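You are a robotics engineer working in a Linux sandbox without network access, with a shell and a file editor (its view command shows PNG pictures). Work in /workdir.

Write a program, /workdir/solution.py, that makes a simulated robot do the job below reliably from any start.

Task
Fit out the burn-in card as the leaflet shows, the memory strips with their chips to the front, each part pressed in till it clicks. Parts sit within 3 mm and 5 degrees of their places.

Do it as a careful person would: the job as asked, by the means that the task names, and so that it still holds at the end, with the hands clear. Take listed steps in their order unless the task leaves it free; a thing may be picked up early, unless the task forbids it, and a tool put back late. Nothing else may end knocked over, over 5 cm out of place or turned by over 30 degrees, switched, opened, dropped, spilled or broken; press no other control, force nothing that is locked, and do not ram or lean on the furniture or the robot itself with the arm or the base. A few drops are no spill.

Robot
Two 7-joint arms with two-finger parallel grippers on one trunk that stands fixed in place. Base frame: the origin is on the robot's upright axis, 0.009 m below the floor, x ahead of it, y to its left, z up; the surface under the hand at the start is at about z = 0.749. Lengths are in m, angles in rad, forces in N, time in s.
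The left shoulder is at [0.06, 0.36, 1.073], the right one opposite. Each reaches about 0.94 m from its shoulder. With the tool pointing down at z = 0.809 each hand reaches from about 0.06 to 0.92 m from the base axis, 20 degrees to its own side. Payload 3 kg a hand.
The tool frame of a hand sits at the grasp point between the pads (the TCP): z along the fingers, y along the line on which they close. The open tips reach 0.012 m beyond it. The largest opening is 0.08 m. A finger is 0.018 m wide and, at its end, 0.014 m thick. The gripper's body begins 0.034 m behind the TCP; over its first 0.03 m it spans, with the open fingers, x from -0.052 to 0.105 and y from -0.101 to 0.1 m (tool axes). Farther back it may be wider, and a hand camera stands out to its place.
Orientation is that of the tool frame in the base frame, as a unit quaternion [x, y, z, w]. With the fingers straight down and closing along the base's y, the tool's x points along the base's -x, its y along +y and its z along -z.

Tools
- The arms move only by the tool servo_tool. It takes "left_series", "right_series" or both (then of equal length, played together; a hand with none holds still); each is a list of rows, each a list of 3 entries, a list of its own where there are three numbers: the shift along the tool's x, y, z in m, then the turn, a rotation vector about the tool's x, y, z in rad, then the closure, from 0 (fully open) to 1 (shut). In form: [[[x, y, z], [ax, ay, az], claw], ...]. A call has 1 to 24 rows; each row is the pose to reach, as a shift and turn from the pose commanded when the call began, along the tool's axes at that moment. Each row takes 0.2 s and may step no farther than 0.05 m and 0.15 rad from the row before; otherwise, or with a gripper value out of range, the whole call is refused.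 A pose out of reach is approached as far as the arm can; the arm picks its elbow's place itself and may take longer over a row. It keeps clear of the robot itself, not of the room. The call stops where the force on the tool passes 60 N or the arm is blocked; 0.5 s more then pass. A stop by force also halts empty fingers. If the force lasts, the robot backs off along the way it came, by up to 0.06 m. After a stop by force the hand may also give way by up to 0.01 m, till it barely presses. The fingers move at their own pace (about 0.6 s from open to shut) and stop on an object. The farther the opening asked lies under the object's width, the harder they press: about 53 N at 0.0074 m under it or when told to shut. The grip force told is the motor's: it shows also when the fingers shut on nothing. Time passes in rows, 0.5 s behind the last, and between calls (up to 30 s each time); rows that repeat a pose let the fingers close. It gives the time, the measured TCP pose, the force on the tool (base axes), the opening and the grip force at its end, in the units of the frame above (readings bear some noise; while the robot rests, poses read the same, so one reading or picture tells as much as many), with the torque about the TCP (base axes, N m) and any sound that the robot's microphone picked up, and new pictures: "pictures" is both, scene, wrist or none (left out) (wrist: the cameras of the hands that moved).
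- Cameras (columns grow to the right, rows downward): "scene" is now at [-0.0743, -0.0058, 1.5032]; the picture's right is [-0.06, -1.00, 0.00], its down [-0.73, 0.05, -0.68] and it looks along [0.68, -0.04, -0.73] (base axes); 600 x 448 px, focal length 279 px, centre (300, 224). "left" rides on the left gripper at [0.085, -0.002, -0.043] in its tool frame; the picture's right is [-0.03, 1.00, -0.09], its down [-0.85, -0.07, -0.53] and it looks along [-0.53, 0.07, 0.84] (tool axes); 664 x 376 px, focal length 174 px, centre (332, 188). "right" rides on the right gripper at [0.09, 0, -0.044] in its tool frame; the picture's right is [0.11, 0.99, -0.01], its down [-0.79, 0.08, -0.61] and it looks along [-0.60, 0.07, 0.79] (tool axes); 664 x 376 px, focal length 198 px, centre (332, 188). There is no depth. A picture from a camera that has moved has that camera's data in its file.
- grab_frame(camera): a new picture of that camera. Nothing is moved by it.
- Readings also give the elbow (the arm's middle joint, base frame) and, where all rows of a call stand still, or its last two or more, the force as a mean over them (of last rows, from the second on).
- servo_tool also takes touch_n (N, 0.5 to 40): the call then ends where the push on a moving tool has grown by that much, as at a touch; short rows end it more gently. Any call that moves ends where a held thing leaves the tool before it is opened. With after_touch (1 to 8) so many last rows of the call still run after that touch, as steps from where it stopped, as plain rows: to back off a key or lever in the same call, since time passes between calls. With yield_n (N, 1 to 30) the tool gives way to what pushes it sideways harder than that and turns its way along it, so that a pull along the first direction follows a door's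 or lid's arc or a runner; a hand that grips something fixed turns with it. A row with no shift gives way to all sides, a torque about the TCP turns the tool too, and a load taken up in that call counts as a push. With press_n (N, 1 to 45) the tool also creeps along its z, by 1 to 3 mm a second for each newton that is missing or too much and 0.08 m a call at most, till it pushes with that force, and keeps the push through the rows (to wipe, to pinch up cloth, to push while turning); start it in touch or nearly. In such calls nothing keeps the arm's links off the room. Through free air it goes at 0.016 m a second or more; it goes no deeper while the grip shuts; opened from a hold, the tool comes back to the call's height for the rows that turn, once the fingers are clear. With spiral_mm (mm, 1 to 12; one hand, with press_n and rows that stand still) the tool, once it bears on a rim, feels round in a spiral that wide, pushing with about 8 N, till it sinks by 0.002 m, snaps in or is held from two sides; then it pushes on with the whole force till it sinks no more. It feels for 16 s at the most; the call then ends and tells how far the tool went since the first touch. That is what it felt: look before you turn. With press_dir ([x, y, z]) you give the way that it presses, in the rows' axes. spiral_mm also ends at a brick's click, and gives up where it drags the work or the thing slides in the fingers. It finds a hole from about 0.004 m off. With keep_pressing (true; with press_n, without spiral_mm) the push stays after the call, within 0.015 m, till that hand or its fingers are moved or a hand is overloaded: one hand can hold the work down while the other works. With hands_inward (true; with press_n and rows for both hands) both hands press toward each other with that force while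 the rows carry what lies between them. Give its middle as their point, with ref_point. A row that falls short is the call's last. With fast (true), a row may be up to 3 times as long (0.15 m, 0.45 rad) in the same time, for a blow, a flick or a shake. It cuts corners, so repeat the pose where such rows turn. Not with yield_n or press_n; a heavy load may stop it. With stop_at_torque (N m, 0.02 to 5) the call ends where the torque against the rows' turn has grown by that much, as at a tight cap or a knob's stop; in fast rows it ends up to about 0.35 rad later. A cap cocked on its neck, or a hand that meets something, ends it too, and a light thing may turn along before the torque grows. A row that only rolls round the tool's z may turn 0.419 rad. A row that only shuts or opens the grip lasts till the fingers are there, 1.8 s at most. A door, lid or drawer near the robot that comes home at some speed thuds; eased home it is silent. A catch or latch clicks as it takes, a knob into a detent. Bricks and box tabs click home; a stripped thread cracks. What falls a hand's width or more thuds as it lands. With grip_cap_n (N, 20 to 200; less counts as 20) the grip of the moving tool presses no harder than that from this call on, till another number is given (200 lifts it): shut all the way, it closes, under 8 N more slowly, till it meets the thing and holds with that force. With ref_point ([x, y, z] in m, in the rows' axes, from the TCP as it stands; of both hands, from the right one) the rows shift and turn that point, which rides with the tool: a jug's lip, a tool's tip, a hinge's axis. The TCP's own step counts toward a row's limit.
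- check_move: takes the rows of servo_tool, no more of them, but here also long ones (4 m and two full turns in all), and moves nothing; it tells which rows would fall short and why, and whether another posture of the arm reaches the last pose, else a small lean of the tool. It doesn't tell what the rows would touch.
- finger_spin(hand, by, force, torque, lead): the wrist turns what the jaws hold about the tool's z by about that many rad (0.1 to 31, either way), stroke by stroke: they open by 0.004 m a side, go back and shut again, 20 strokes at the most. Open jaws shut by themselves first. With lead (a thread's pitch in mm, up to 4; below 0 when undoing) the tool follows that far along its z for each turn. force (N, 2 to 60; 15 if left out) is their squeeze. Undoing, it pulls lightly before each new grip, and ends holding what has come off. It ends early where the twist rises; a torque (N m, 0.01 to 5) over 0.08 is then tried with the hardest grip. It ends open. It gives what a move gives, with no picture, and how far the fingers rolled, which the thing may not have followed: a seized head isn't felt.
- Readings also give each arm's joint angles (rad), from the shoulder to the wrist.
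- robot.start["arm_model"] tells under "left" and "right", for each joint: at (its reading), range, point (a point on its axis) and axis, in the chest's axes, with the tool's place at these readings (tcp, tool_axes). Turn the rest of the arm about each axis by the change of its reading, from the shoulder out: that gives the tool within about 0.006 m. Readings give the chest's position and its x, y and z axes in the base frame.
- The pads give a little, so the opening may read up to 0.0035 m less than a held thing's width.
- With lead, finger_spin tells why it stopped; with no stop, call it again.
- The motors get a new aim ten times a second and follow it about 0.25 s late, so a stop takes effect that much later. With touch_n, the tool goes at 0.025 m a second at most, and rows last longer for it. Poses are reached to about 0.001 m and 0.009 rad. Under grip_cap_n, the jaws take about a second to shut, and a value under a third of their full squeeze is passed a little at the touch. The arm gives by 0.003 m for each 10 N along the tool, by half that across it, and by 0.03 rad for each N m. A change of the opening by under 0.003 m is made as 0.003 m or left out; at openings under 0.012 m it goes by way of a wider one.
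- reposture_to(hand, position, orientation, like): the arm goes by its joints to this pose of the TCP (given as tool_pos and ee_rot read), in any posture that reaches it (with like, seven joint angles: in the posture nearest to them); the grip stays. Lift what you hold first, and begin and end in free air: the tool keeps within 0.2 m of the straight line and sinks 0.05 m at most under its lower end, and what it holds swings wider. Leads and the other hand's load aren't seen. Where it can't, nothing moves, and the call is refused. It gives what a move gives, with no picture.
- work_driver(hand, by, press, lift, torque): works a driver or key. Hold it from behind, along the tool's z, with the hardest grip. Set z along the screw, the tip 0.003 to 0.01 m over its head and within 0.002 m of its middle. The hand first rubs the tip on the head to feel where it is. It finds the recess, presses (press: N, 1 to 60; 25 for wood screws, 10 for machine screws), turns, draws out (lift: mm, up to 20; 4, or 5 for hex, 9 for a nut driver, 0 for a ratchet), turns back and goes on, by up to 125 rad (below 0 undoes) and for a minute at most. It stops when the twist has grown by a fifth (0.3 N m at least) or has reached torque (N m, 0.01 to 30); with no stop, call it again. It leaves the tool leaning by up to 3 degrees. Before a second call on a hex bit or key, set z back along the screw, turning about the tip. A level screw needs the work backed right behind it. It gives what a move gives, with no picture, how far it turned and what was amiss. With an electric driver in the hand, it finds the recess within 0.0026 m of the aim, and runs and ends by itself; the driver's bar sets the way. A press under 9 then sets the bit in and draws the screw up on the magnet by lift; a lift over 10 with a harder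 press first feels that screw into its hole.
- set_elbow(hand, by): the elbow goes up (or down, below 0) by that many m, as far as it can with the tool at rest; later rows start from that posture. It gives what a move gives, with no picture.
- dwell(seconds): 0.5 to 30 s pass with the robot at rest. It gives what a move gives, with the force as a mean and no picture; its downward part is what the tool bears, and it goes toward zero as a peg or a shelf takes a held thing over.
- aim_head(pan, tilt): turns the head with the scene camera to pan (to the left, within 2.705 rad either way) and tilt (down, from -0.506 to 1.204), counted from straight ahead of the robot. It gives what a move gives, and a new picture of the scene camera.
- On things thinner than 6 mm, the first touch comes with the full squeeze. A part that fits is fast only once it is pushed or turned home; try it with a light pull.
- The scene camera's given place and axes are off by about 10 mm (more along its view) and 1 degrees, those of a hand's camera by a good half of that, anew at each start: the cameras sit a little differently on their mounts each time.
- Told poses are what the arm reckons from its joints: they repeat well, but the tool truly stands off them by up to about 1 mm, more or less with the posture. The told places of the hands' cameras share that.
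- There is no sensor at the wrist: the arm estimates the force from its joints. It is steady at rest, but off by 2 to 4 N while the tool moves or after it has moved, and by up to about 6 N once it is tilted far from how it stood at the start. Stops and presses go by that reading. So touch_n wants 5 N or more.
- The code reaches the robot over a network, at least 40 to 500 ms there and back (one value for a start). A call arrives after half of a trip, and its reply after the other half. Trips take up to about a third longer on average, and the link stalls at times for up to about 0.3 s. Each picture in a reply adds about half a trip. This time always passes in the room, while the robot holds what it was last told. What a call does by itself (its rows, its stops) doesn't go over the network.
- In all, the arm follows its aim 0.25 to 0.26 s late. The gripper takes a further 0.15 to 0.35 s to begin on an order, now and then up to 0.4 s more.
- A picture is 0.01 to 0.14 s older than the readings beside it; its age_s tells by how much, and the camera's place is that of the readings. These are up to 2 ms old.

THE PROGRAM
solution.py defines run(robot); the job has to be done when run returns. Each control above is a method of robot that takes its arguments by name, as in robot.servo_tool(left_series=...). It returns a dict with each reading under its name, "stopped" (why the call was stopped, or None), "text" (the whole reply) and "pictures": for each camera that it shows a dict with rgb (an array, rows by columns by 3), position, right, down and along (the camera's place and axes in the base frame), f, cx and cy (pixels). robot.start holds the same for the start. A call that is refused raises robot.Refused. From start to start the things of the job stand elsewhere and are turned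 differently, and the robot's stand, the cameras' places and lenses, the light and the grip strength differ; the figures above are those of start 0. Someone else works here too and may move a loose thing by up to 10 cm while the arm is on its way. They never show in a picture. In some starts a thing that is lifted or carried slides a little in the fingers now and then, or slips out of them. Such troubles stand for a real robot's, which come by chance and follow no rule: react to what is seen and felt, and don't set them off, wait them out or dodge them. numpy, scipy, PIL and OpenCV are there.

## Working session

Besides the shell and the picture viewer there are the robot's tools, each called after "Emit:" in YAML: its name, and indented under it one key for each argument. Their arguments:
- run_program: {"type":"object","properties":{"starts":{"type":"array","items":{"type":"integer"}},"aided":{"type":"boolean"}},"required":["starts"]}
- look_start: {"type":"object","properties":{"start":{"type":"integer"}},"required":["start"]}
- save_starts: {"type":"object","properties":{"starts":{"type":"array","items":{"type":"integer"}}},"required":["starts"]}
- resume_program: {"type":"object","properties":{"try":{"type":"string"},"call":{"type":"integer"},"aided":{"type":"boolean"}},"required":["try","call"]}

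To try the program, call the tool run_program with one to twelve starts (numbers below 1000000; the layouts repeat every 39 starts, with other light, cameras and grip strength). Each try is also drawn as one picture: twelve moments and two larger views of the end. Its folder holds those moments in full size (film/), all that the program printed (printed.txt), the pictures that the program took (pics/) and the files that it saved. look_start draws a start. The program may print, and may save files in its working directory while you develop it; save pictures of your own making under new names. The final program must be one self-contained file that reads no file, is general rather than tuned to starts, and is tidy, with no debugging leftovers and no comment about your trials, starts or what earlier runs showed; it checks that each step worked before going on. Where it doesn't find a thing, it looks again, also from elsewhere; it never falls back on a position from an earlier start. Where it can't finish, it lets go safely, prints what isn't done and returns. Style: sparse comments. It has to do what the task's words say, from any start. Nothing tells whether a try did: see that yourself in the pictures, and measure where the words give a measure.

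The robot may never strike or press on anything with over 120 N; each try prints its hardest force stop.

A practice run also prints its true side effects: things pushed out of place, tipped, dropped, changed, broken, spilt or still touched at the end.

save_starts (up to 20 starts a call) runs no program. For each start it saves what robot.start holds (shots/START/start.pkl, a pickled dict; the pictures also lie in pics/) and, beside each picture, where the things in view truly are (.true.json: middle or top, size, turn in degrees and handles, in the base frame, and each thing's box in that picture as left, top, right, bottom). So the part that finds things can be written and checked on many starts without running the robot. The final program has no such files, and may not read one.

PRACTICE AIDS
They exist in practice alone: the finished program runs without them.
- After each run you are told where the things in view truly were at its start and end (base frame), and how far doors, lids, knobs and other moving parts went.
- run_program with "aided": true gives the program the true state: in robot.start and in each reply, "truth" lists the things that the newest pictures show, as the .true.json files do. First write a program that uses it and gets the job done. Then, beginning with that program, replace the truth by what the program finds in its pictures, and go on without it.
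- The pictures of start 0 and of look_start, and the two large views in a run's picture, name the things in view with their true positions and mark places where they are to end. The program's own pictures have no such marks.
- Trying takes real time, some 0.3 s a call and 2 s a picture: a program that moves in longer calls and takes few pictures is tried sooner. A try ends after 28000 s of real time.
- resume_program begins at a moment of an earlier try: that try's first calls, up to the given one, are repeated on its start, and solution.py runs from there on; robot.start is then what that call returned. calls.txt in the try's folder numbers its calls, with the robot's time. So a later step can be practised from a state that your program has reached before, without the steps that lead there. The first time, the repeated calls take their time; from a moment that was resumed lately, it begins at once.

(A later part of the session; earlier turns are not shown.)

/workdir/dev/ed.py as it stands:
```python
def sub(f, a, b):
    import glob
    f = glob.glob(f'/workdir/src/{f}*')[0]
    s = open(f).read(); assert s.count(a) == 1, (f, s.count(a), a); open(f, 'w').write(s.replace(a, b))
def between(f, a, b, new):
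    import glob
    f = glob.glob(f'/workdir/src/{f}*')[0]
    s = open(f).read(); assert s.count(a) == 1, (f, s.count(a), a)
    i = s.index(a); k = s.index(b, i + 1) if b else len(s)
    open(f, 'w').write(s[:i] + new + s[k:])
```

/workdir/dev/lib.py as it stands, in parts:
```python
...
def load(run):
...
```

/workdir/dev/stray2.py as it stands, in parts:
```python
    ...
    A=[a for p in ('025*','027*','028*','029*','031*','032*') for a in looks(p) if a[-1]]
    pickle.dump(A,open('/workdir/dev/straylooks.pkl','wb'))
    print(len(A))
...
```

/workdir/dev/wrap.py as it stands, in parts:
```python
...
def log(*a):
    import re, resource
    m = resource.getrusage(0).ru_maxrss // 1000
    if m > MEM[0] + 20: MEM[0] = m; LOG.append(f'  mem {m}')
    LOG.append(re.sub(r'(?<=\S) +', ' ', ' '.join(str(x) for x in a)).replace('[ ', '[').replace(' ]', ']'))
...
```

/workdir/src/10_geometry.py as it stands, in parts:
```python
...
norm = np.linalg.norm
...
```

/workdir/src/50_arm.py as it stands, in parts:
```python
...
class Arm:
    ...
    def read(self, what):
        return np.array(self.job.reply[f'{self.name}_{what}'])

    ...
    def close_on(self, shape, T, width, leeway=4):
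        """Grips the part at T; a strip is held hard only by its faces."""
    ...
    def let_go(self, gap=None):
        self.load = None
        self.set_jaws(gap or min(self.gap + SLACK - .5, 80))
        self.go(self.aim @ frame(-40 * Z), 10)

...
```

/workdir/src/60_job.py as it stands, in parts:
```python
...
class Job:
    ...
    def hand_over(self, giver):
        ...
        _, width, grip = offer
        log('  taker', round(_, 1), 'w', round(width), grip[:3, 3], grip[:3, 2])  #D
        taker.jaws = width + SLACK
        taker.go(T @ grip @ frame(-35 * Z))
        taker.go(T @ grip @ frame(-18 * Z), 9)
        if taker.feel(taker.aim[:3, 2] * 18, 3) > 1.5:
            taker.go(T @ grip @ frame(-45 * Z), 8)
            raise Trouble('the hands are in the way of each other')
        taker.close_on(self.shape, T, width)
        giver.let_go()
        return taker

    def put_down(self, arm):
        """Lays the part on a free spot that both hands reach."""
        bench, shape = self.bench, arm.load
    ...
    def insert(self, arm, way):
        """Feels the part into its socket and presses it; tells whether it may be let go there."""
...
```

```bash
cd /workdir && python3 - <<'E'
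import pickle,numpy as np,glob
np.set_printoptions(suppress=True,precision=1,linewidth=200)
Q=pickle.load(open('runs/035_start25/q.pkl','rb')); L=open('runs/035_start25/log.txt').read().split('\n')
for q in Q:
    if 622<q[0]<634: print(q[0],q[1],q[2],*[f"{n} {(a[10:13]*1000).round(1)} gap {a[17]*1000:.1f} F {a[18:21]} g {a[21]}" for n,a in zip('RL',q[3:])])
print('\n'.join(l[:170] for l in L[133:168]))
print('-- all hand-hand forces')
for r in sorted(glob.glob('runs/03*/q.pkl')+glob.glob('runs/02[6-9]*/q.pkl')):
    Q=pickle.load(open(r,'rb')); L=open(r[:-5]+'log.txt').read().split('\n')
    for q in Q:
        if len(q[3])>20 and min(np.linalg.norm(a[18:21]) for a in q[3:])>12:
            kind=[l for l in L[:q[1]] if l[:1].isalpha() and ' t ' in l][-1].split()[0]
            print(r[5:17],q[0],kind,q[3][18:21],q[4][18:21],round(q[3][17]*1000,1),round(q[4][17]*1000,1),L[q[1]-1][:40])
E
```

```text
624 142 980.9 R [ 501.2 -144.4  851.5] gap 22.7 F [ 1.1  0.9 -0.2] g 0.0 L [ 489.1 -102.1  817.5] gap 22.0 F [-2.4  2.5  2.3] g 29.9
625 142 982.0 R [ 497.8 -132.8  840.2] gap 22.7 F [ 1.5 -0.2  0.5] g 0.1 L [ 489.1 -102.2  817.5] gap 22.0 F [-2.4  2.6  2.3] g 30.2
626 142 983.8 R [ 494.9 -119.9  827.3] gap 22.7 F [ 0.2 -0.1 -0.5] g 0.0 L [ 489.  -102.2  817.5] gap 22.0 F [-2.4  3.   2. ] g 29.5
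627 142 989.6 R [ 494.9 -119.8  827.5] gap 17.8 F [0.7 1.  0.5] g 29.8 L [ 489.  -102.4  817.2] gap 22.0 F [-2.5  2.1  0.8] g 29.9
628 143 990.8 R [ 496.3 -120.5  827.1] gap 17.8 F [ 4.8  0.7 -2.7] g 30.2 L [ 487.4 -103.5  817.6] gap 28.3 F [-6.1  2.7  3.4] g 0.0
629 143 992.3 R [ 496.5 -104.5  839.9] gap 17.8 F [ 4.  33.  31.8] g 29.8 L [486.1 -86.3 831.7] gap 29.7 F [ -6.1 -31.1 -28.9] g 3.0
631 144 993.5 R [493.  -93.5 842.5] gap 0.0 F [-1.9 -4.9  1.8] g 24.0 L [485.5 -73.1 835.5] gap 28.7 F [-2.7 20.8  8.7] g 0.0
633 147 998.4 R [493.9 -95.9 841.9] gap 17.5 F [1.1 1.1 0.3] g 0.0 L [484.3 497.6 957.4] gap 29.0 F [1.4 0.5 1.4] g 0.0
  locate [524.9 -129.49 756.49] 0.86 
  pick left 5.5 w 22 tilt 0 grip [0. 5.5 -8.] 
  confirm [0.57 0.09 0. 0.34] 0.94
  down True 0.0 [-3.1 0.6 5.6]
  closed 22.5 22.0 30.2 [0.2 -0.6 6.]
  seat cost [inf inf]
  meeting [0. 0. 70.] [1.9, 1.5, None, 1.9, 1.5, None] [0. 0. 13.7] [0. 0. -1.]
  offer left [0.3 0.8 -0.6 -0. 0.2 0.2] 0.85 
  taker 1.4 w 16 [0. 0. 12.8] [0. 0. -1.]
  closed 16.0 17.8 29.8 [0.7 1. 0.5]
  seat cost [3.25 2.08]
  lost at [493. -94. 842.]
TROUBLE it slipped out of the fingers
relay (83, 60, 7.3) t 993.5
  reposture left [-1.68 0.27 1.44 2.28 -0.36 1.21 -0.01]
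   -> [-0.3 0.05 0.02 2.26 -0.1 1.16 -0.23]
holder [675.98 -296.73 749.7] 0.69 28
leads [([433.0, -85.0], 0.78), ([824.0, -186.0], 0.21), ([531.0, -235.0], 0.25), ([484.0, -333.0], 0.58), ([818.0, -87.0], 0.73), ([614.0, -461.0], 0.29)]
  locate [466.17 -86.77 774.14] 0.1 
  locate [458.12 -86.52 774.77] 0.09 
  locate [433.12 -85.1 756.28] 0.85 
  reposture right [0.18 0.05 -0.46 2.27 -0.09 1.16 -0.23]
   -> [-0.15 0.05 -0.13 2.27 -0.1 1.16 -0.23]
  pick left 5.6 w 22 tilt 10 grip [0. 7.18 -5.33] 
  confirm [-0.6 -1.02 0.06 0.37] 0.79
  down True 0.0 [-0.7 1.9 5.9]
  closed 22.5 22.0 30.2 [-0.1 1.1 5.7]
  seat cost [inf inf]
  meeting [0. 60. 70.] [3.2, 1.0, None, 3.2, 1.0, None] [0. 0. 8.] [0. 0. -1.]
  offer left [-0.2 1.5 -0.8 -0.3 -0. 0.] 0.93 
  taker 1.0 w 16 [0. 0. 8.] [0. 0. -1.]
  closed 16.0 15.0 29.9 [0.6 -0.3 -0.2]
  seat cost [2.03 0.88]
  track [-0.37 0.53 -0.14 -0.] [0.75 0.74 0.74 0.75]
  track [-0.01 0.02 -0.07 0.03] [0.67 0.67 0.67 0.67]
-- all hand-hand forces
031_start53/ 1729 sink [ -2.9 -11.9  -5.8] [ 5.7 11.8  6.5] 32.6 50.0   meeting [0. 0. 55.] [2.0, 1.1, None, 2
031_start53/ 1731 sink [  0.8 -29.2  -9.2] [-1.1 27.2 10.3] 29.9 49.3   meeting [0. 0. 55.] [2.0, 1.1, None, 2
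031_start53/ 1734 sink [  1.6  -8.1 -10.7] [ 0.8  6.7 11.4] 29.9 35.5   taker 1.0 w 28 [0. 0. 8.] [0. 0. -1.]
035_start25/ 629 relay [ 4.  33.  31.8] [ -6.1 -31.1 -28.9] 17.8 29.7   closed 16.0 17.8 29.8 [0.7 1. 0.5]
```

```bash
cd /workdir && python3 - <<'E'
import glob,collections,numpy as np
D=collections.defaultdict(list)
for r in sorted(glob.glob('runs/03*/log.txt')+glob.glob('runs/02[3-9]*/log.txt')):
    L=[l for l in open(r).read().split('\n') if not l.startswith('  mem')]
    for i,l in enumerate(L):
        if l[:1].isalpha() and ' t ' in l: kind=l.split()[0]
        if l.startswith('  closed'):
            w,g=map(float,l.split()[1:3])
            if L[i-1].startswith('  taker'): D[kind,round(pw/2)*2,round(w/2)*2].append(round(g-w,1))
            pw=w
for k,v in sorted(D.items()): print(k,len(v),sorted(v)[:2],sorted(v)[-5:])
E
```

```text
('flash', 26, 30) 2 [-1.3, -1.2] [-1.3, -1.2]
('flash', 30, 26) 1 [-0.8] [-0.8]
('flash', 30, 30) 1 [-0.8] [-0.8]
('flash', 32, 26) 1 [-0.8] [-0.8]
('flash', 32, 28) 1 [-0.1] [-0.1]
('fuse', 18, 4) 57 [-4.4, -0.8] [0.0, 0.0, 0.1, 0.1, 0.3]
('fuse', 18, 18) 12 [-0.9, -0.9] [-0.4, -0.4, -0.4, -0.3, -0.2]
('link', 8, 8) 1 [-0.7] [-0.7]
('link', 28, 8) 32 [-1.3, -1.2] [-0.5, -0.5, -0.5, -0.5, -0.4]
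('link', 28, 28) 32 [-1.5, -1.4] [-0.8, -0.8, -0.7, -0.7, -0.6]
('relay', 16, 16) 1 [-1.4] [-1.4]
('relay', 16, 22) 1 [-0.8] [-0.8]
('relay', 22, 16) 20 [-1.4, -1.4] [-0.5, -0.4, -0.3, 0.0, 1.8]
('relay', 22, 22) 15 [-1.2, -1.1] [-0.6, -0.6, -0.5, -0.5, -0.5]
('sink', 28, 28) 4 [-1.1, -1.1] [-1.1, -1.1, -0.8, 2.8]
('strip', 28, 2) 14 [-0.4, -0.4] [-0.1, 0.0, 0.0, 0.0, 0.2]
('strip', 30, 2) 12 [-0.8, -0.4] [-0.1, -0.1, 0.0, 0.0, 0.3]
```

```bash
cd /workdir && cat > /tmp/e.py <<'E'
import sys; sys.path.insert(0,'/workdir/dev')
from ed import *
sub('60', '''        taker.close_on(self.shape, T, width)
        giver.let_go()
''', '''        taker.close_on(self.shape, T, width)
        if taker.gap > width + .6:  # it has closed on the giver's fingers
            taker.let_go()
            return giver
        giver.let_go()
''')
E
python3 /tmp/e.py; cat src/30_camera.py src/40_parts.py
```

```text
# ---------------------------------------------------------------- pictures

class Camera:
    """What is learnt about a camera: the error of its told pose, its colour balance and the mat's look."""

    def __init__(self):
        self.error = np.zeros(6)
        self.gain = np.ones(3, np.float32)
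        self.mat = np.array(COLOURS['mat'])


class Shot:
    def __init__(self, picture, camera, base):
        self.rgb, self.f, self.camera = picture['rgb'], picture['f'], camera
        self.open = np.ones(self.rgb.shape[:2], np.uint8)
        self.centre = np.array([picture['cx'], picture['cy']]) - .5
        axes = np.array([picture['right'], picture['down'], picture['along']]).T
        self.told = base @ frame(np.array(picture['position']) * 1000, turn(turn_of(axes)))
        self.correct(camera.error)

    def correct(self, error):
        self.pose = self.told @ frame(error[:3], turn(error[3:]))
        self.eye = self.pose[:3, 3]
        lens = np.array([[self.f, 0, self.centre[0]], [0, self.f, self.centre[1]], [0, 0, 1]])
        self.matrix = lens @ inv(self.pose)[:3]

    def project(self, points):
        q = points @ self.matrix[:, :3].T + self.matrix[:, 3]
        return q[..., :2] / np.maximum(q[..., 2:], 1)

    def sees(self, points):
        ahead = (points - self.eye) @ self.pose[:3, 2] > 20
        return ahead & (sample(self.open, self.project(points)[None], cv2.INTER_NEAREST)[0] > 0)

    def paint(self, image, points, value):
        if ((points - self.eye) @ self.pose[:3, 2]).max() > 20:
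            outline = cv2.convexHull(np.clip(self.project(points) * 16, -3e5, 3e5).astype(np.int32))
            cv2.fillConvexPoly(image, outline, value, shift=4)

    def flatten(self, image, T, cell, half):
        """The image as it would lie on T's xy plane, half cells to each side of its origin."""
        H = self.matrix @ T @ np.array([[cell, 0, -cell * half[0]], [0, cell, -cell * half[1]], [0, 0, 0], [0, 0, 1]])
        size = 2 * int(half[0]) + 1, 2 * int(half[1]) + 1
        flat = cv2.warpPerspective(image, H, size, flags=cv2.INTER_LINEAR | cv2.WARP_INVERSE_MAP)
        flat[np.add.outer(np.arange(size[1]) * H[2, 1], np.arange(size[0]) * H[2, 0]) + H[2, 2] < 20] = 0
        return flat

    def without(self, solids):
        """The shot with the solids taken out of the open part of its view."""
        shot, mask = copy.copy(self), np.ones_like(self.open)
        for points in solids:
            self.paint(mask, points, 0)
        shot.open = self.open & cv2.erode(mask, np.ones((5, 5), np.uint8), borderValue=0)
        return shot

    @cached_property
    def bare(self):
        """1 where the bare mat shows."""
        r, g, b = cv2.split(np.log((cv2.blur(self.rgb, (3, 3)) + 5.) / (self.camera.mat + 5)))
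        mask = (abs(r - g) < .07) & (abs(g - b) < .05) & (g > -.5) & (g < .25)
        return cv2.morphologyEx(mask * self.open, cv2.MORPH_OPEN, None)

    @lru_cache(16)
    def smooth(self):
        return cv2.GaussianBlur(np.sqrt(self.rgb * self.camera.gain + 8) * 16, (0, 0), .6)


def sample(image, uv, how=cv2.INTER_LINEAR):
    return cv2.remap(image, np.asarray(uv, np.float32), None, how)


def match_edges(shot, shape, T, reach):
    """Edge samples of the shape with the nearest image edge to each, and how many were looked for."""
    k = shape.visible_edges(apply(inv(T), shot.eye))
    if len(k):
        k = k[shot.sees(apply(T, shape.edge[k]))]
    if not len(k):
        return np.zeros((0, 3)), np.zeros((0, 2)), np.zeros((0, 2)), 0
    uv = shot.project(apply(T, shape.edge[k]))
    along = unit(shot.project(apply(T, shape.edge[k] + shape.along[k] * .1)) - uv)
    across = along[:, ::-1] * [1, -1]
    steps = np.arange(-reach - .5, reach + .51, .125)
    line, image = uv[:, None] + across[:, None] * steps[:, None], shot.smooth()
    profile = sum(sample(image, line + along[:, None] * side, cv2.INTER_CUBIC) for side in (-.7, 0, .7)) / 3
    hue = shape.by_hue[k]
    profile[hue] = 1.5 * (profile[hue] - profile[hue].mean(2, keepdims=True))
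    slope, steps = norm(profile[:, 8:] - profile[:, :-8], axis=2), steps[5:-5]
    peaks = slope[:, 1:-1] * ((slope[:, 1:-1] >= slope[:, 2:]) & (slope[:, 1:-1] > slope[:, :-2]))
    best = (peaks * np.exp(-.5 * (steps / reach) ** 2)).argmax(1)
    found = peaks[np.arange(len(k)), best] > 6
    return shape.edge[k][found], (uv + across * steps[best, None])[found], across[found], len(k)


def misses(shots, matches, T, scale=1.):
    return np.concatenate([((shot.project(apply(T, points * scale)) - uv) * across).sum(1)
                           for shot, (points, uv, across, _) in zip(shots, matches)])


def agreement(errors, matches):
    return (abs(errors) < .6).sum() / max(sum(match[3] for match in matches), 10)


def fit_edges(shots, shape, start, spread, axes=np.eye(3), reaches=(2, 1.5, 1.2, 1.2)):
    """Refines a pose within spread (along axes); also gives the share of the edges that agree."""
    basis, x, T = np.kron(np.eye(2), axes), np.zeros(6), start
    for reach in reaches:
        matches = [match_edges(shot, shape, T, reach) for shot in shots]
        x, _ = solve(lambda v: misses(shots, matches, nudged(start, basis @ v)), x, 0, spread, reach / 4, 2)
        T = nudged(start, basis @ x)
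    return T, agreement(misses(shots, matches, T), matches)


# ---------------------------------------------------------------- finding the parts

TONES = (36, 36, 24)
FLAT, ANYHOW = (3, 3, .3, .01, .01, 2), (2, 2, 2, 8, 8, 8)
BOTH_WAYS = frame(R=turn([0 * Z, 180 * Z]))
FACES_UP = turn([[0, 0, 0], [90, 0, 0], [0, 90, 0], [180, 0, 0], [-90, 0, 0], [0, -90, 0]])


def tone_of(rgb):
    r, g, b = np.moveaxis(np.log(rgb + 14 + .25 * rgb.max(-1, keepdims=True)), -1, 0)
    bins = (r - g + 1) / .07, (g - b + 1) / .07, (np.log(rgb.mean(-1) + 14) - 2.6) / .14
    return np.ravel_multi_index([k.astype(int) for k in bins], TONES, mode='clip')


def tone_shares(tones):
    counts = np.bincount(tones.ravel(), minlength=np.prod(TONES)).reshape(TONES) / max(tones.size, 1)
    return ndimage.gaussian_filter(counts, .7).ravel().astype(np.float32)


@lru_cache
def tones_of(material):
    """How often a material shows each tone under varied dye, shade and glare."""
    random, count, colour = np.random.default_rng(0), 200000, np.array(COLOURS[material])
    dyed = np.maximum(random.normal(colour, .035 * colour + .1 * np.ptp(colour), (count, 3)), 0)
    shade = np.exp(random.uniform(*((-1.7, .6) if material in METALS else (-2.5 if material in COMMON else -1.2, .2)), (count, 1)))
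    glare = random.exponential(40 if colour.max() > 150 else 15, (count, 1))
    return tone_shares(tone_of(np.minimum(np.hypot(dyed * shade, glare), 300)))


def colour_odds(shot, materials, known, surroundings, window=np.s_[:, :]):
    """Log odds that each pixel shows each material, and neither the surroundings nor one of the known solids."""
    tones = tone_of(np.maximum((shot.smooth()[window] / 16) ** 2 - 8, 0))
    covers = {material: np.zeros_like(shot.open) for material in ['board', *(material for material, _ in known)]}
    for material, points in known:
        shot.paint(covers['board'], points, 0)
        shot.paint(covers[material], points, 1)
    unknown = cv2.erode(sum(covers.values()), None)[window] == 0
    usual = tone_shares(tones[surroundings[window] > 0])[tones] * np.where(unknown, 1, .1) + 2e-5
    for material in covers.keys() - METALS:
        usual += cv2.dilate(covers[material], None)[window] * tones_of(material)[tones]
    odds = []
    for material in materials:
        own = tones_of(material)[tones]
        least = .7 if material in METALS else np.clip(own / 1e-3, .1, 1) if material in COMMON else .1
        odds.append(np.log(np.clip(own / usual, least, 10)))
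    return np.array(odds) * shot.open[window]


def edge_field(image):
    """The strength (up to 1) and doubled direction of the edge at each pixel."""
    dx, dy = np.atleast_3d(cv2.Sobel(image, -1, 1, 0), cv2.Sobel(image, -1, 0, 1))
    xx, xy, yy = (dx * dx).sum(2), (dx * dy).sum(2), (dy * dy).sum(2)
    return np.dstack([yy - xx, -2 * xy]) / (xx + yy + 3000)[..., None]


def doubled(directions):
    du, dv = np.moveaxis(unit(directions), -1, 0)
    return np.stack([du * du - dv * dv, 2 * du * dv], -1)


@lru_cache(8)
def new_edges(shot, scene):
    """The shot's edge field without the edges of the known scene."""
    field = edge_field(shot.smooth()) * shot.open[..., None]
    if scene:
        k, expected = scene.visible_edges(shot.eye), np.zeros_like(field)
        marks = shot.project(scene.edge[k] + scene.along[k] * np.linspace(-.5, .5, 9)[:, None, None] * scene.spacing)
        u, v = np.moveaxis(np.clip(marks + .5, 0, np.subtract(shot.open.shape[::-1], 1)).astype(int), -1, 0)
        expected[v, u] = doubled(marks[-1] - marks[0])
        field[(unit(field) * unit(cv2.blur(expected, (3, 3)))).sum(2) > .85] *= .2
    return field


class Evidence:
    """Rates poses of a shape near a place by the colours and edges that the known scene doesn't account for."""

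    def __init__(self, shots, shape, place, scene=None):
        self.shape, self.views = shape, []
        radius = norm(shape.corners, axis=1).max() + 45
        for shot in shots:
            if not shot.sees(place + 25 * CORNERS).any():
                continue
            outline = shot.project(place + CORNERS * [radius, radius, 25])
            low, high = np.clip([outline.min(0), outline.max(0)], 0, shot.open.shape[::-1]).astype(int)
            window = np.s_[low[1]:high[1], low[0]:high[0]]
            surroundings = shot.open.copy()
            shot.paint(surroundings, place + rod(0, 0, -5, 15, radius - 42), 0)
            odds = colour_odds(shot, shape.materials, scene.solids if scene else (), surroundings, window)
            matrix = shot.matrix - np.outer([*low, 0], shot.matrix[2])
            self.views.append((shot.eye, matrix, odds, new_edges(shot, scene)[window]))

    @lru_cache(4)
    def blurred(self, blur):
        return [(cv2.GaussianBlur(np.vstack(odds), (0, 0), blur), cv2.GaussianBlur(field, (0, 0), blur))
                for _, _, odds, field in self.views]

    def rate(self, poses, blur):
        """Sums the colour odds over the faces and the agreement along the edges, as a mean over the views."""
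        faces, materials, areas, edges, along, lengths = self.shape.aspects
        points = np.c_[np.vstack([faces, edges, along]), np.arange(len(faces) + 2 * len(edges)) < len(faces) + len(edges)]
        colours = outlines = np.zeros(len(poses))
        for (eye, matrix, odds, _), (stack, field) in zip(self.views, self.blurred(blur)):
            sight = (np.einsum('ni,nij->nj', eye - poses[:, :3, 3], poses[:, :3, :3]) @ SIGHTS.T).argmax(1)
            q = np.swapaxes(matrix @ poses, 0, 1).astype(np.float32) @ points.T.astype(np.float32)
            f, e, a = np.split(q, [len(faces), len(faces) + len(edges)], 2)
            rows = np.clip(f[1] / f[2], 0, odds.shape[1] - 1) + (materials * odds.shape[1]).astype(np.float32)
            colours = colours + (cv2.remap(stack, f[0] / f[2], rows, cv2.INTER_LINEAR) * areas[sight]).sum(1)
            uv = e[:2] / e[2]
            du, dv = a[:2] - uv * a[2]
            c, s = cv2.split(cv2.remap(field, *uv, cv2.INTER_LINEAR))
            found = (c * (du * du - dv * dv) + 2 * s * du * dv) / (du * du + dv * dv + 1)
            outlines = outlines + ((found - .15) * lengths[sight]).sum(1)
        return (colours + 8 * outlines) / max(len(self.views), 1)


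def search_poses(evidence, seeds, spread, table=0, axes=np.eye(3), free=1):
    """Climbs from the seeds along the free axes, dropping the worse ones; gives the best distinct poses."""
    random, size = np.random.default_rng(0), np.ptp(evidence.shape.corners, axis=0)
    steps = np.r_[1, 1, 1, [160 / norm(size)] * 3] * free * np.kron(np.eye(2), axes)
    corners = evidence.shape.corners[ConvexHull(evidence.shape.corners).vertices]
    scores = np.concatenate([evidence.rate(seeds[k:k + 1000], 2) for k in range(0, len(seeds), 1000)])
    seeds = seeds[np.argsort(-scores)[:200]]
    for keep, children, strides, blur in ((60, 6, (spread, spread / 2, 2, 2), 2), (24, 14, (2, 2, 1.5, 1.5), 1.4),
                                          (5, 24, (1.2, 1, .8, .6, .4, .3), .7)):
        for stride in strides:
            moves = random.normal(0, stride, (len(seeds) * children, 7))
            moves[::children] = 0
            tries = nudged(np.repeat(seeds, children, 0), moves[:, :6] @ steps.T)
            tries = tries @ frame(R=turn(moves[:, 6:] * X * np.min(free) * 80 / norm(size[1:])))
            sunk = np.maximum(table - 1.5 - (tries[:, 2, :3] @ corners.T).min(1) - tries[:, 2, 3], 0)
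            scores = (evidence.rate(tries, blur) - 40 * sunk).reshape(len(seeds), children)
            seeds = tries[np.arange(len(seeds)) * children + scores.argmax(1)]
        ranked, kept = seeds[np.argsort(-scores.max(1))], []
        while len(ranked) and len(kept) < keep:
            kept.append(ranked[0])
            alike = (ranked[:, :3, 2] @ ranked[0, :3, 2] > .96) & (abs(ranked[:, :3, 0] @ ranked[0, :3, 0]) > .96)
            ranked = ranked[~alike | (norm(ranked[:, :3, 3] - ranked[0, :3, 3], axis=1) > 2.5)]
        seeds = np.array(kept)
    return seeds


def levelled(shape, T):
    """The pose turned so that the shape lies on the nearest side on which it can rest."""
    normals = shape.resting_sides @ T[:3, :3].T
    return nudged(T, np.r_[0, 0, 0, swing(normals[normals[:, 2].argmin()], -Z)])


def best_fit(shots, evidence, poses, spread, axes=np.eye(3)):
    """Fits the poses to the edges, then shakes the best one out of any false hold."""
    fits = [fit_edges(shots, evidence.shape, T, spread, axes) for T in poses]
    ratings = evidence.rate(np.array([T for T, _ in fits]), .7)
    best = fits[np.argmax(ratings / (abs(ratings).max() + 1) + [share for _, share in fits])]
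    for shake in np.random.default_rng(0).normal(0, .6, (10, 6)) * np.minimum(spread, 3) @ np.kron(np.eye(2), axes).T:
        if .3 < best[1] < .72:
            fit = fit_edges(shots, evidence.shape, nudged(best[0], shake), spread, axes)
            best = max(best, fit, key=lambda each: each[1])
    return best


def resting_poses(shape, place, faces, offsets, pitch):
    rests = frame(np.outer(-(faces[:, 2] @ shape.corners.T).min(1), Z), faces)
    yaws = frame(place, turn(np.outer(range(0, 360, pitch), Z)))
    return (yaws[:, None, None] @ frame(list(itertools.product(*offsets)))[:, None] @ rests).reshape(-1, 4, 4)


def long_edges(shots, place, table, scene):
    """Yields the two ends of straight edges near the place that aren't the scene's, the clearest first."""
    fields = [cv2.blur(new_edges(shot, scene) * cv2.dilate(greenness(shot), None)[..., None], (3, 3)) for shot in shots]
    heights, lines = table + np.array(list(itertools.product(np.arange(0, 76, 1.5), repeat=2))), []
    for shot in shots[::2]:
        r, g, b = cv2.split(shot.smooth())
        for channel in (g, 128 + 1.5 * (g - b)):
            found = cv2.createLineSegmentDetector().detect(np.clip(channel, 0, 255).astype(np.uint8))[0]
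            segments = np.reshape([] if found is None else found, (-1, 2, 2))
            for segment in segments[norm(segments[:, 0] - segments[:, 1], axis=1) > 30]:
                rays = np.c_[segment, [1, 1]] @ inv(shot.matrix[:, :3]).T
                ends = shot.eye + ((heights - shot.eye[2]) / np.minimum(rays[:, 2], -.01))[..., None] * rays
                spans = ends[:, 1] - ends[:, 0]
                ends = ends[(abs(unit(spans)[:, 2]) < .6) & (norm(spans, axis=1) < 145) & (norm(ends.mean(1) - place, axis=1) < 110)]
                if len(ends):
                    tracks = [other.project(np.linspace([1, 0], [0, 1], 16) @ ends) for other in shots]
                    scores = sum(sample(field, uv).mean(1) * doubled(uv[:, -1] - uv[:, 0]) for field, uv in zip(fields, tracks)).sum(1)
                    best = ends[scores.argmax()]
                    lines.append((scores.max() * norm(best[1] - best[0]) ** .5, best))
    ranked = np.array([ends for _, ends in sorted(lines, key=lambda line: -line[0])])
    while len(ranked):
        a, b = ranked[0]
        yield a, b
        ranked = ranked[norm(np.cross(ranked - a, unit(b - a)), axis=2).max(1) > 2.5]


def poses_along(shape, a, b):
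    """Poses of a strip in which one of its long edges runs through a and b."""
    half = shape.corners.max(0)
    spare = max(half[0] - norm(b - a) / 2, 0)
    slides = np.linspace(-X, X, int(spare / 2) + 2) * (spare + 1)
    hinges = frame((a + b) / 2, turn(swing(X, b - a))) @ frame(slides[:, None], turn(np.outer(range(0, 360, 12), X)))
    return (hinges[:, :, None] @ frame(half[2] * Z, turn([0 * X, 180 * X, 180 * Y, 180 * Z]))).reshape(-1, 4, 4)


def strip_likeness(shots, shape, poses):
    """The correlation of what the shots show at each pose with a strip's pattern of chips, label and contacts."""
    x, z = np.array(list(itertools.product(np.arange(-12, 13) * 5.04, (-13.3, -8, 0, 7.5, 12.7)))).T
    chips, label = (abs(x[:, None] - CHIPS).min(1) < 5) & (abs(z - 3) < 7), (abs(x - 31) < 20) & (abs(z - 4) < 6)
    contacts = np.outer(z < -11, [-1, .3])
    patterns = np.float32([contacts + np.outer(chips, [-1, -.4]), contacts + np.outer(label, [-1, 1])])
    spots = np.float32([x, 0 * x, z, 0 * x + 15 / shape.corners[:, 2].max()])
    total = weights = 0
    for shot in shots:
        r, g, b = cv2.split(shot.smooth())
        u, v, w = np.swapaxes(shot.matrix @ poses, 0, 1).astype(np.float32) @ spots
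        seen = cv2.remap(np.dstack([np.maximum(g - np.maximum(r, b), 0), g / 4, shot.open]), u / w, v / w, cv2.INTER_NEAREST)
        side, shown = (unit(shot.eye - poses[:, :3, 3]) * poses[:, :3, 1]).sum(1), seen[..., 2:]
        a, b = ((each - (each * shown).sum(1, keepdims=True) / (shown.sum(1, keepdims=True) + .01)) * shown
                for each in (seen[..., :2], patterns[(side > 0) * 1]))
        weight = side ** 2 * shown.mean((1, 2))
        total += weight * (a * b).sum((1, 2)) / np.sqrt(((a * a).sum((1, 2)) + 500) * ((b * b).sum((1, 2)) + 1))
        weights += weight
    return total / (weights + .08 * len(shots))


def stray_strip(shots, evidence, place, table, scene):
    """The likeliest pose of a strip that lies or leans anyhow near the place."""
    def is_clear(T):
        points = apply(T, shape.aspects[0][::2])
        return ((scene.depth(points) > leeway).any(1) | (points[:, 2] < table - 2)).mean() < .25

    def rate(poses):
        return strip_likeness(shots[::2], shape, poses) + evidence.rate(poses, 1.4) / 8000

    def ranked_fits(views, starts):
        poses, shares = map(np.array, zip(*(fit_edges(views, shape, T, ANYHOW, reaches=(3, 2, 1.2)) for T in starts)))
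        return poses[np.argsort(-shares - rate(poses) - list(map(is_clear, poses)))]

    shape, found = evidence.shape, [frame(place)]
    leeway = [-3 if material == 'green' else 1 for material, _ in scene.solids]
    for ends in itertools.islice(long_edges(shots, place, table, scene), 30):
        seeds = poses_along(shape, *ends)
        found += itertools.islice(filter(is_clear, seeds[np.argsort(-rate(seeds))[:40]]), 3)
    found = ranked_fits(shots[::2], np.array(found)[np.argsort(-rate(np.array(found)))[:45]])
    return ranked_fits(shots, [*found[:4], *found[0] @ frame(np.outer((-15, -5, 5, 15), X))])[0]


def locate(shots, shape, place, table, scene):
    """The likeliest pose of a part lying near the place, and how well it fits the shots, up to 1."""
    evidence = Evidence(shots[::2], shape, place, scene)
    if shape.is_long:
        poses = [stray_strip(shots, evidence, place, table, scene)]
    else:
        poses = search_poses(evidence, resting_poses(shape, place, FACES_UP, ((-6, 0, 6), (-6, 0, 6), (-4, 2, 10)), 15), 4, table)
    T, share = best_fit(shots, evidence, poses, ANYHOW)
    rest, rest_share = best_fit(shots, evidence, [levelled(shape, T)], [2, 2, 2, .01, .01, 8])
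    if rest_share > share - .05 and norm(difference(rest, T)[3:]) < 15:
        T, share = rest, rest_share
    return T, (share + strip_likeness(shots, shape, T[None])[0]) / 2 if shape.is_long else share


def locate_holder(shots, shape, place, table):
    seeds = resting_poses(shape, [*place[:2], table], FACES_UP[:1], (range(-30, 31, 10), range(-30, 31, 10), [0]), 6)
    evidence = Evidence(shots[::2], shape, place)
    T = search_poses(evidence, seeds, 4, free=[1, 1, 0, 0, 0, 1])[0]
    return max((fit_edges(shots, shape, T @ way, FLAT) for way in BOTH_WAYS), key=lambda fit: fit[1])


def stripes(grey):
    fine = 12 * (cv2.GaussianBlur(grey, (0, 0), .5) - cv2.GaussianBlur(grey, (0, 0), .9))
    order = norm(cv2.GaussianBlur(edge_field(fine[..., None]), (0, 0), 1.5), axis=2)
    return 5 * cv2.morphologyEx(order, cv2.MORPH_OPEN, np.ones((12, 12))) ** 2


def likely_places(shots, kind, middle, reach, known):
    """Places within reach where the kind's colour, or the heat sink's fins, stand out; the best first."""
    material, cell = MODELS[kind][0][0], 2.5
    size = {'holder': 55, 'strip': 40, 'fuse': 4}.get(kind, 7) / cell
    levels, half = (5, 14, 22, 30), int(reach / cell)
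    sums = np.zeros((len(levels), 2 * half + 1, 2 * half + 1, 2), np.float32)
    for shot in shots:
        v, u = np.indices(shot.open.shape)
        steepness = np.maximum(-np.dstack([u, v, shot.open]) @ inv(shot.matrix[:, :3])[2], 0)
        weight = np.minimum(220 * steepness / (shot.eye[2] - middle[2]), 1.2) ** 4 * shot.open
        look = shot.smooth()[..., 1] if kind == 'sink' else np.maximum(colour_odds(shot, [material], known, shot.open)[0], -.5)
        image = np.dstack([look, weight]).astype(np.float32)
        for total, level in zip(sums, levels):
            value, weight = cv2.split(shot.flatten(image, frame(middle + level * Z), cell / 2, [2 * half] * 2))
            total += cv2.pyrDown(np.dstack([(stripes(value) if kind == 'sink' else value) * weight, weight]))
    means = sums[..., 0] / (sums[..., 1] + .3)
    scores = np.max([cv2.GaussianBlur(mean, (0, 0), size) - cv2.GaussianBlur(mean, (0, 0), 2.5 * size) for mean in means], 0)
    v, u = np.nonzero((scores == ndimage.maximum_filter(scores, 17)) & (scores > .03) & (means.max(0) > -.3))
    offsets = np.c_[u - half, v - half, 0 * u + 5] * cell
    return middle + offsets[np.argsort(-scores[v, u] / (1 + (norm(offsets, axis=1) / (.7 * reach)) ** 4))]


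def greenness(shot):
    r, g, b = cv2.split(shot.smooth())
    return np.clip((g - np.maximum(r, b)) / 8, 0, 1)


def standing_strips(shots, place, table, scale):
    """The poses of the upright strips near the place, found by their bright top edges."""
    greens, lines, strips = [greenness(shot) for shot in shots], [], []
    ridges = [green * np.minimum(.3 + cv2.morphologyEx(green * shot.smooth()[..., 1], cv2.MORPH_TOPHAT, np.ones((5, 5))) / 25, 1)
              for shot, green in zip(shots, greens)]
    for level in range(29, 54, 2):
        middle = np.r_[place[:2], table + level]
        total, count = cv2.split(sum(shot.flatten(np.dstack([ridge * shot.open, shot.open]), frame(middle), 1, (140, 140))
                                     for shot, ridge in zip(shots, ridges)))
        mean = total / np.maximum(count, .6 * len(shots))
        for yaw in np.arange(0, 180, .75):
            rows = cv2.warpAffine(mean, cv2.getRotationMatrix2D((140, 140), yaw, 1), mean.shape)
            rows = cv2.blur(rows, (2 * int(67 * scale) + 1, 1), borderType=cv2.BORDER_CONSTANT)
            lines += [(rows[v].max(), frame(middle, turn(Z * yaw)) @ frame([rows[v].argmax() - 140, v - 140, -14 * scale]))
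                      for v in np.flatnonzero(rows.max(1) > .65)]
    chips = np.array([(x, 0, z) for x in CHIPS for z in (2, 5)]) * scale
    for _, T in sorted(lines, key=lambda line: -line[0]):
        if all(abs((T - other)[:3, 3] @ other[:3, 1]) > 12 for other in strips):
            sides = [(unit(shot.eye - T[:3, 3]) @ T[:3, 1], sample(green, shot.project(apply(T, chips))[None]).mean())
                     for shot, green in zip(shots, greens)]
            vote = sum(side ** 3 * (green - .4) for side, green in sides)
            strips.append(T @ frame(R=turn(Z * 180 * (vote < 0))))
    return strips


def refine_strips(shots, shape, strips, racked):
    """Fits the upright strips, either way round, to shots of their two sides; racked is their height in the rack."""
    fits = []
    for T in strips:
        nearer = [[apply(other, shape.corners) for other in strips
                   if (other - T)[:3, 3] @ T[:3, 1] * ((shot.eye - T[:3, 3]) @ T[:3, 1]) > 0] for shot in shots]
        views = [shot.without(solids + [apply(T, box(0, 0, -18, -8, 140, 3))]) for shot, solids in zip(shots, nearer)]
        rises, spread = ([racked - T[2, 3]], [2, 2, .05, .5, .05, 1]) if abs(racked - T[2, 3]) < 5.5 else ([-2, 0, 2], [2] * 6)
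        starts = T @ frame(list(itertools.product([0], (-1, 0, 1), rises)))[:, None] @ BOTH_WAYS
        fit, share = best_fit(views, Evidence(views, shape, T[:3, 3]), starts.reshape(-1, 4, 4), spread, T[:3, :3])
        toward_top_edge = T[:3, 1] * ((T - fit)[:3, 3] @ T[:3, 1]) / 2
        fits.append((nudged(fit @ frame(4 * Z), np.r_[toward_top_edge, swing(fit[:3, 2], Z)]) @ frame(-4 * Z), share))
    return fits


def locate_rack(shots, shape, strips, table, scale):
    """The pose of the rack, taking it that one of the strips stands in it, and the share of its edges that agree."""
    views = [shot.without([apply(T, box(0, 0, -15, 15, 133, 1)) for T in strips]) for shot in shots]
    starts = [frame([*T[:2, 3], table], turn(Z * heading(T[:3, 0]))) @ frame((y * scale + .7) * Y) for T in strips for y in RACK_SLOTS]
    return max((fit_edges(views, shape, T, FLAT, reaches=(3, 2, 1.2)) for T in starts), key=lambda fit: fit[1])


def change(before, after):
    """The share of the view in which the mat got covered between two shots from one place."""
    differs = (abs(np.log(before.smooth() / after.smooth())).max(2) > .1) * before.bare * after.open
    return cv2.morphologyEx(differs, cv2.MORPH_OPEN, np.ones((11, 11))).mean()


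def locate_held(shots, shape, poses, mismatch, play):
    """A part's pose in the tool frame, from the other hand's shots, which share a shift of about the mismatch.

    It may have slid from one of the poses, and turned between the pads by up to the play."""
    def residuals(x):
        for shot in shots:
            shot.correct(shot.camera.error + np.r_[x[6:], 0, 0, 0])
        return misses(shots, matches, nudged(T, x))

    slides = itertools.product(range(-6, 7, 3), [0], range(-6, 13, 3), [0], range(-play, play + 1, 8), [0])
    slides, spread = nudged(np.eye(4), np.array(list(slides))), [2, 1, 2, 1, .3 + play / 10, 1]
    evidence = Evidence(shots, shape, poses[0][:3, 3])
    found = search_poses(evidence, np.vstack([slides @ T for T in poses]), 1.5, free=[1, .2, 1, 0, play / 48, 0])
    T, _ = best_fit(shots, evidence, [*poses, *found], spread)
    x = np.zeros(9)
    for reach in (4, 3, 2, 1.5, 1.2):
        matches = [match_edges(shot, shape, nudged(T, x), reach) for shot in shots]
        x, _ = solve(residuals, x, 0, spread + [mismatch] * 3, reach / 4)
        errors = residuals(x)
    return nudged(T, x), agreement(errors * .7, matches)
```

```bash
cd /workdir && cat > final.sh <<'E'
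cd /workdir; cat src/*.py | grep -v '#D$' | sed 's/#F //' > solution.py; python3 -c "import solution"
E
bash final.sh; wc solution.py; grep -n "log(\|keep(\|SKIP\|FAILS\|traceback\|off(" solution.py | grep -v "np.log"; awk 'length>120' solution.py | wc -l;  awk 'length>130' solution.py | wc -l; python3 -m pyflakes solution.py 2>&1 | head; python3 - <<'E'
import ast,re,collections
s=open('/workdir/solution.py').read(); t=ast.parse(s)
words=collections.Counter(re.findall(r'\w+',s))
for n in ast.walk(t):
    if isinstance(n,(ast.FunctionDef,ast.ClassDef)) and words[n.name]<2: print('unused def',n.name)
    if isinstance(n,ast.FunctionDef):
        st={x.id for x in ast.walk(n) if isinstance(x,ast.Name) and isinstance(x.ctx,ast.Store)}|{a.arg for a in n.args.args}
        ld={x.id for x in ast.walk(n) if isinstance(x,ast.Name) and isinstance(x.ctx,ast.Load)}
        u=st-ld-{'_','self'}
        if u: print('unused var',n.name,u)
for n in t.body:
    if isinstance(n,ast.Assign):
        for x in ast.walk(n):
            if isinstance(x,ast.Name) and isinstance(x.ctx,ast.Store) and words[x.id]<2: print('unused const',x.id)
at={x.attr for x in ast.walk(t) if isinstance(x,ast.Attribute) and isinstance(x.ctx,ast.Store)}-{x.attr for x in ast.walk(t) if isinstance(x,ast.Attribute) and isinstance(x.ctx,ast.Load)}
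print(at)
import builtins,symtable
def walk(tb):
    for sy in tb.get_symbols():
        if sy.is_global() and sy.is_referenced(): yield sy.get_name()
    for c in tb.get_children(): yield from walk(c)
import sys; sys.path.insert(0,'/workdir'); import solution
print('undefined',{n for n in walk(symtable.symtable(s,'s','exec')) if not hasattr(solution,n) and not hasattr(builtins,n)})
E
grep -n "  # \|^ *# [^-]" solution.py
```

```text
  2129  13847 111539 solution.py
48
11
python3.13: No module named pyflakes
unused var long_edges {'r'}
unused var likely_places {'total'}
{'pairs'}
undefined {'v', 'x', 'y', 'k'}
210:# A part's z points away from its socket; its origin is the middle of its body.
229:# The leaflet's steps: part, and the middle of each socket's mouth in the card's frame (z from its board).
236:# Heights over the mat of the card's board and of the middle of a strip in its rack.
238:# How far each part goes into its socket, and the size of the body by which it is held.
1368:        if width < 3 and self.gap < .6 * width:  # only the strip's board is between the pads
1489:    # ------------------------------------------------------------ looking
1662:    # ------------------------------------------------------------ planning
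1774:    # ------------------------------------------------------------ handling
1838:        if grounded and left:  # the hand backs off after a touch
1904:        if taker.gap > width + .6:  # it has closed on the giver's fingers
1949:        # A strip's slot has a wide, tight funnel: it wants a push, not a search.
```

```bash
cd /workdir && for f in src/*.py; do awk -v f=$(basename $f | cut -c1-2) 'length>120 && !/#D$/ {print f":"NR": "$0}' $f; done
```

```text
20:5: COLOURS = {'mat': (110, 138, 165), 'base': (130, 130, 135), 'board': (36, 100, 56), 'slot': (40, 40, 40), 'hole': (85, 85, 85),
20:26:     'sink': [('alloy', box(0, 0, -11, -7, 28, 28))] + [('alloy', box(0, 4.35 * k, -7, 11, 28, 2)) for k in range(-3, 4)],
20:27:     'link': [('red', box(0, 0, -8.9, 8.9, 28.9, 9, 2.1))] + [('brass', rod(x, 0, -18.4, -8.4, 1.75)) for x in (-9.5, 9.5)],
20:32:     'rack': [('dark', box(0, 0, 0, 4.8, 154.4, 99.5))] + [('dark', box(0, y, 4.8, 15.4, 144, 10.2)) for y in RACK_SLOTS],
20:53:                'fuse': ('white', 21.4, 8.2, None), 'flash': ('white', 33, 25, (27, 19)), 'sink': ('slot', 34.6, 34.6, None)}
35:51:     """Finds a camera's error and colour balance with the card's pose and scale; also gives the share of agreeing edges."""
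38:26:     good = (shift > a.f / 10) & (masks[0] * sample(masks[1], partner) > 0) & (pq > .6 * np.sqrt((pp + 150) * (qq + 150)))
40:27:     shade = np.exp(random.uniform(*((-1.7, .6) if material in METALS else (-2.5 if material in COMMON else -1.2, .2)), (count, 1)))
40:102:         points = np.c_[np.vstack([faces, edges, along]), np.arange(len(faces) + 2 * len(edges)) < len(faces) + len(edges)]
40:181:                 ends = ends[(abs(unit(spans)[:, 2]) < .6) & (norm(spans, axis=1) < 145) & (norm(ends.mean(1) - place, axis=1) < 110)]
40:184:                     scores = sum(sample(field, uv).mean(1) * doubled(uv[:, -1] - uv[:, 0]) for field, uv in zip(fields, tracks)).sum(1)
40:214:         seen = cv2.remap(np.dstack([np.maximum(g - np.maximum(r, b), 0), g / 4, shot.open]), u / w, v / w, cv2.INTER_NEAREST)
40:252:         poses = search_poses(evidence, resting_poses(shape, place, FACES_UP, ((-6, 0, 6), (-6, 0, 6), (-4, 2, 10)), 15), 4, table)
40:283:         look = shot.smooth()[..., 1] if kind == 'sink' else np.maximum(colour_odds(shot, [material], known, shot.open)[0], -.5)
40:289:     scores = np.max([cv2.GaussianBlur(mean, (0, 0), size) - cv2.GaussianBlur(mean, (0, 0), 2.5 * size) for mean in means], 0)
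40:303:     ridges = [green * np.minimum(.3 + cv2.morphologyEx(green * shot.smooth()[..., 1], cv2.MORPH_TOPHAT, np.ones((5, 5))) / 25, 1)
40:307:         total, count = cv2.split(sum(shot.flatten(np.dstack([ridge * shot.open, shot.open]), frame(middle), 1, (140, 140))
40:313:             lines += [(rows[v].max(), frame(middle, turn(Z * yaw)) @ frame([rows[v].argmax() - 140, v - 140, -14 * scale]))
40:332:         rises, spread = ([racked - T[2, 3]], [2, 2, .05, .5, .05, 1]) if abs(racked - T[2, 3]) < 5.5 else ([-2, 0, 2], [2] * 6)
40:343:     starts = [frame([*T[:2, 3], table], turn(Z * heading(T[:3, 0]))) @ frame((y * scale + .7) * Y) for T in strips for y in RACK_SLOTS]
45:33:         return placed(self.card_solids(), self.card) + [solid for kind, T in things for solid in placed(self.shape(kind).solids, T)]
45:46:         return any((abs((inv(self.card @ seat) @ T)[:3, 3]) < np.array(BODY[kind]) / 2 + [0, 4 * (kind == 'strip'), 0]).all()
45:51:         return 'rack' in self.stands and norm(apply(self.stands['rack'], slots * self.scale) - T[:3, 3], axis=1).min() < 5
45:70:         heights = np.maximum(self.seen.heights, np.where(self.exact.heights > self.table + .1, self.exact.heights, -1e3))
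45:83:             cost = np.clip(self.near.depth(fingers), 0, 6).sum(1) / 120 + np.clip(self.seen.depth(fingers), 0, 8).sum(1) / 25
45:94:         ground, body = Relief(*AREA, np.maximum(self.exact.heights, self.seen.heights)), skin([apply(T, shape.corners)], 3)
45:175:         awkward.append(6 * norm(middle[:2]) / half[0] + 4 / extent + 8 * (1 + grip[2, 2]) if grip[2, 2] < -.74 else np.inf)
45:189:     offsets = itertools.product(sorted({*sides, *np.negative(sides)}), [0], np.array([-7, -4, -2.5, -1.7, -.8, .8, 2, 4, 6.5]) - 12)
45:208:     offsets = itertools.product([0] if long else range(-10, 11, 2), [0], (-2, -5, -8, -11.2, -10.5 - corners[:, 2].max() / 2))
45:244:     """The part's axes such that a hand along its a comes from above on that side, and one along its b from the other."""
50:53:             dip = np.arccos(np.minimum((stretch ** 2 + 47624) / (786 * stretch), 1)) + .21 - np.arcsin(unit(wrist)[..., 2:])
50:174:         return [shifted(goal, x * unit(aside) - .5 * aside + [0, 75 * self.side, 5]) for x in (-60, 60)] + [goal @ frame(-45 * Z)]
50:232:         choices = itertools.product(np.arange(0, 360, 20) + random.uniform(0, 20), (-15, 0, 15, 30, 45), (-22, 0, 14, 26), (1, 1.3))
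50:234:         poses = np.array([viewpoint(place, azimuth, tilt, distance * far, down) for azimuth, tilt, down, far in choices])
50:237:         costs = strain / 3 + abs(choices[:, 1]) / 250 + abs(choices[:, 2]) / 130 + choices[:, 3] + abs(self.posture(poses)[2]) / 900
50:240:         k = np.flatnonzero((strain < .9) & (sights[:, 2] > .62) & bench.in_sight(place, eyes) & (poses[:, 2, 3] > bench.table + 55))
50:244:                 gain = np.min([np.minimum(norm(sights[k] - sight, axis=1) - .4 * n, .6) for n, sight in enumerate(done)], 0)
60:60:             card, _, likeness = max((spot_card(shot, level, 330) for shot in self.overview[2::4]), key=lambda found: found[2])
60:75:                 poses = np.array([viewpoint(bench.card[:3, 3], middle - arm.side * twist * share, tilt + lean, distance + more)
60:162:             places = self.likely_places(kind)[:6] + [place for place in bench.lumps() if kind == 'sink' and self.shots_of(place)]
60:239:         strains = {arm: arm.strain(np.array([poses, shifted(poses, 50 * Z), poses @ frame(-45 * Z)])).max(0) for arm in self.arms}
60:298:                 aside = norm(apply(inv(T) @ poses, 7 * Z[None])[:, 0] / [25 if self.kind == 'strip' else 6, 6, 6], axis=1)
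60:317:                 later = np.max([self.pose_costs(shifted(poses[k], share * pull + .8 * Z), 0)[arm] for share in (.35, .7, 1)], 0)
60:318:                 ways += [Way(cost, arm, T, grip, 0, True, pull) for cost, grip in zip(costs[k] + snag + later, inv(T) @ poses[k])]
60:337:             strain = np.max([giver.strain(poses @ giver.grip), *map(taker.strain, [poses @ grip, *taker.approach(poses @ grip)])], 0)
60:588:             way = next((way for way in np.argsort(costs) if costs[way] < 10 and arm.reaches(self.seats[way] @ arm.grip)), None)
60:610:         pulls = (self.card_home - bench.card[:3, 3] - CARD_SHIFT * turn(np.outer(angles, Z)) @ bench.card[:3, 1]) * [1, 1, 0]
60:611:         costs = [np.min(list(self.pose_costs(shifted(hands, pull), SLACK).values()), initial=6) + bench.cover(pull) / 20 for pull in pulls]
```

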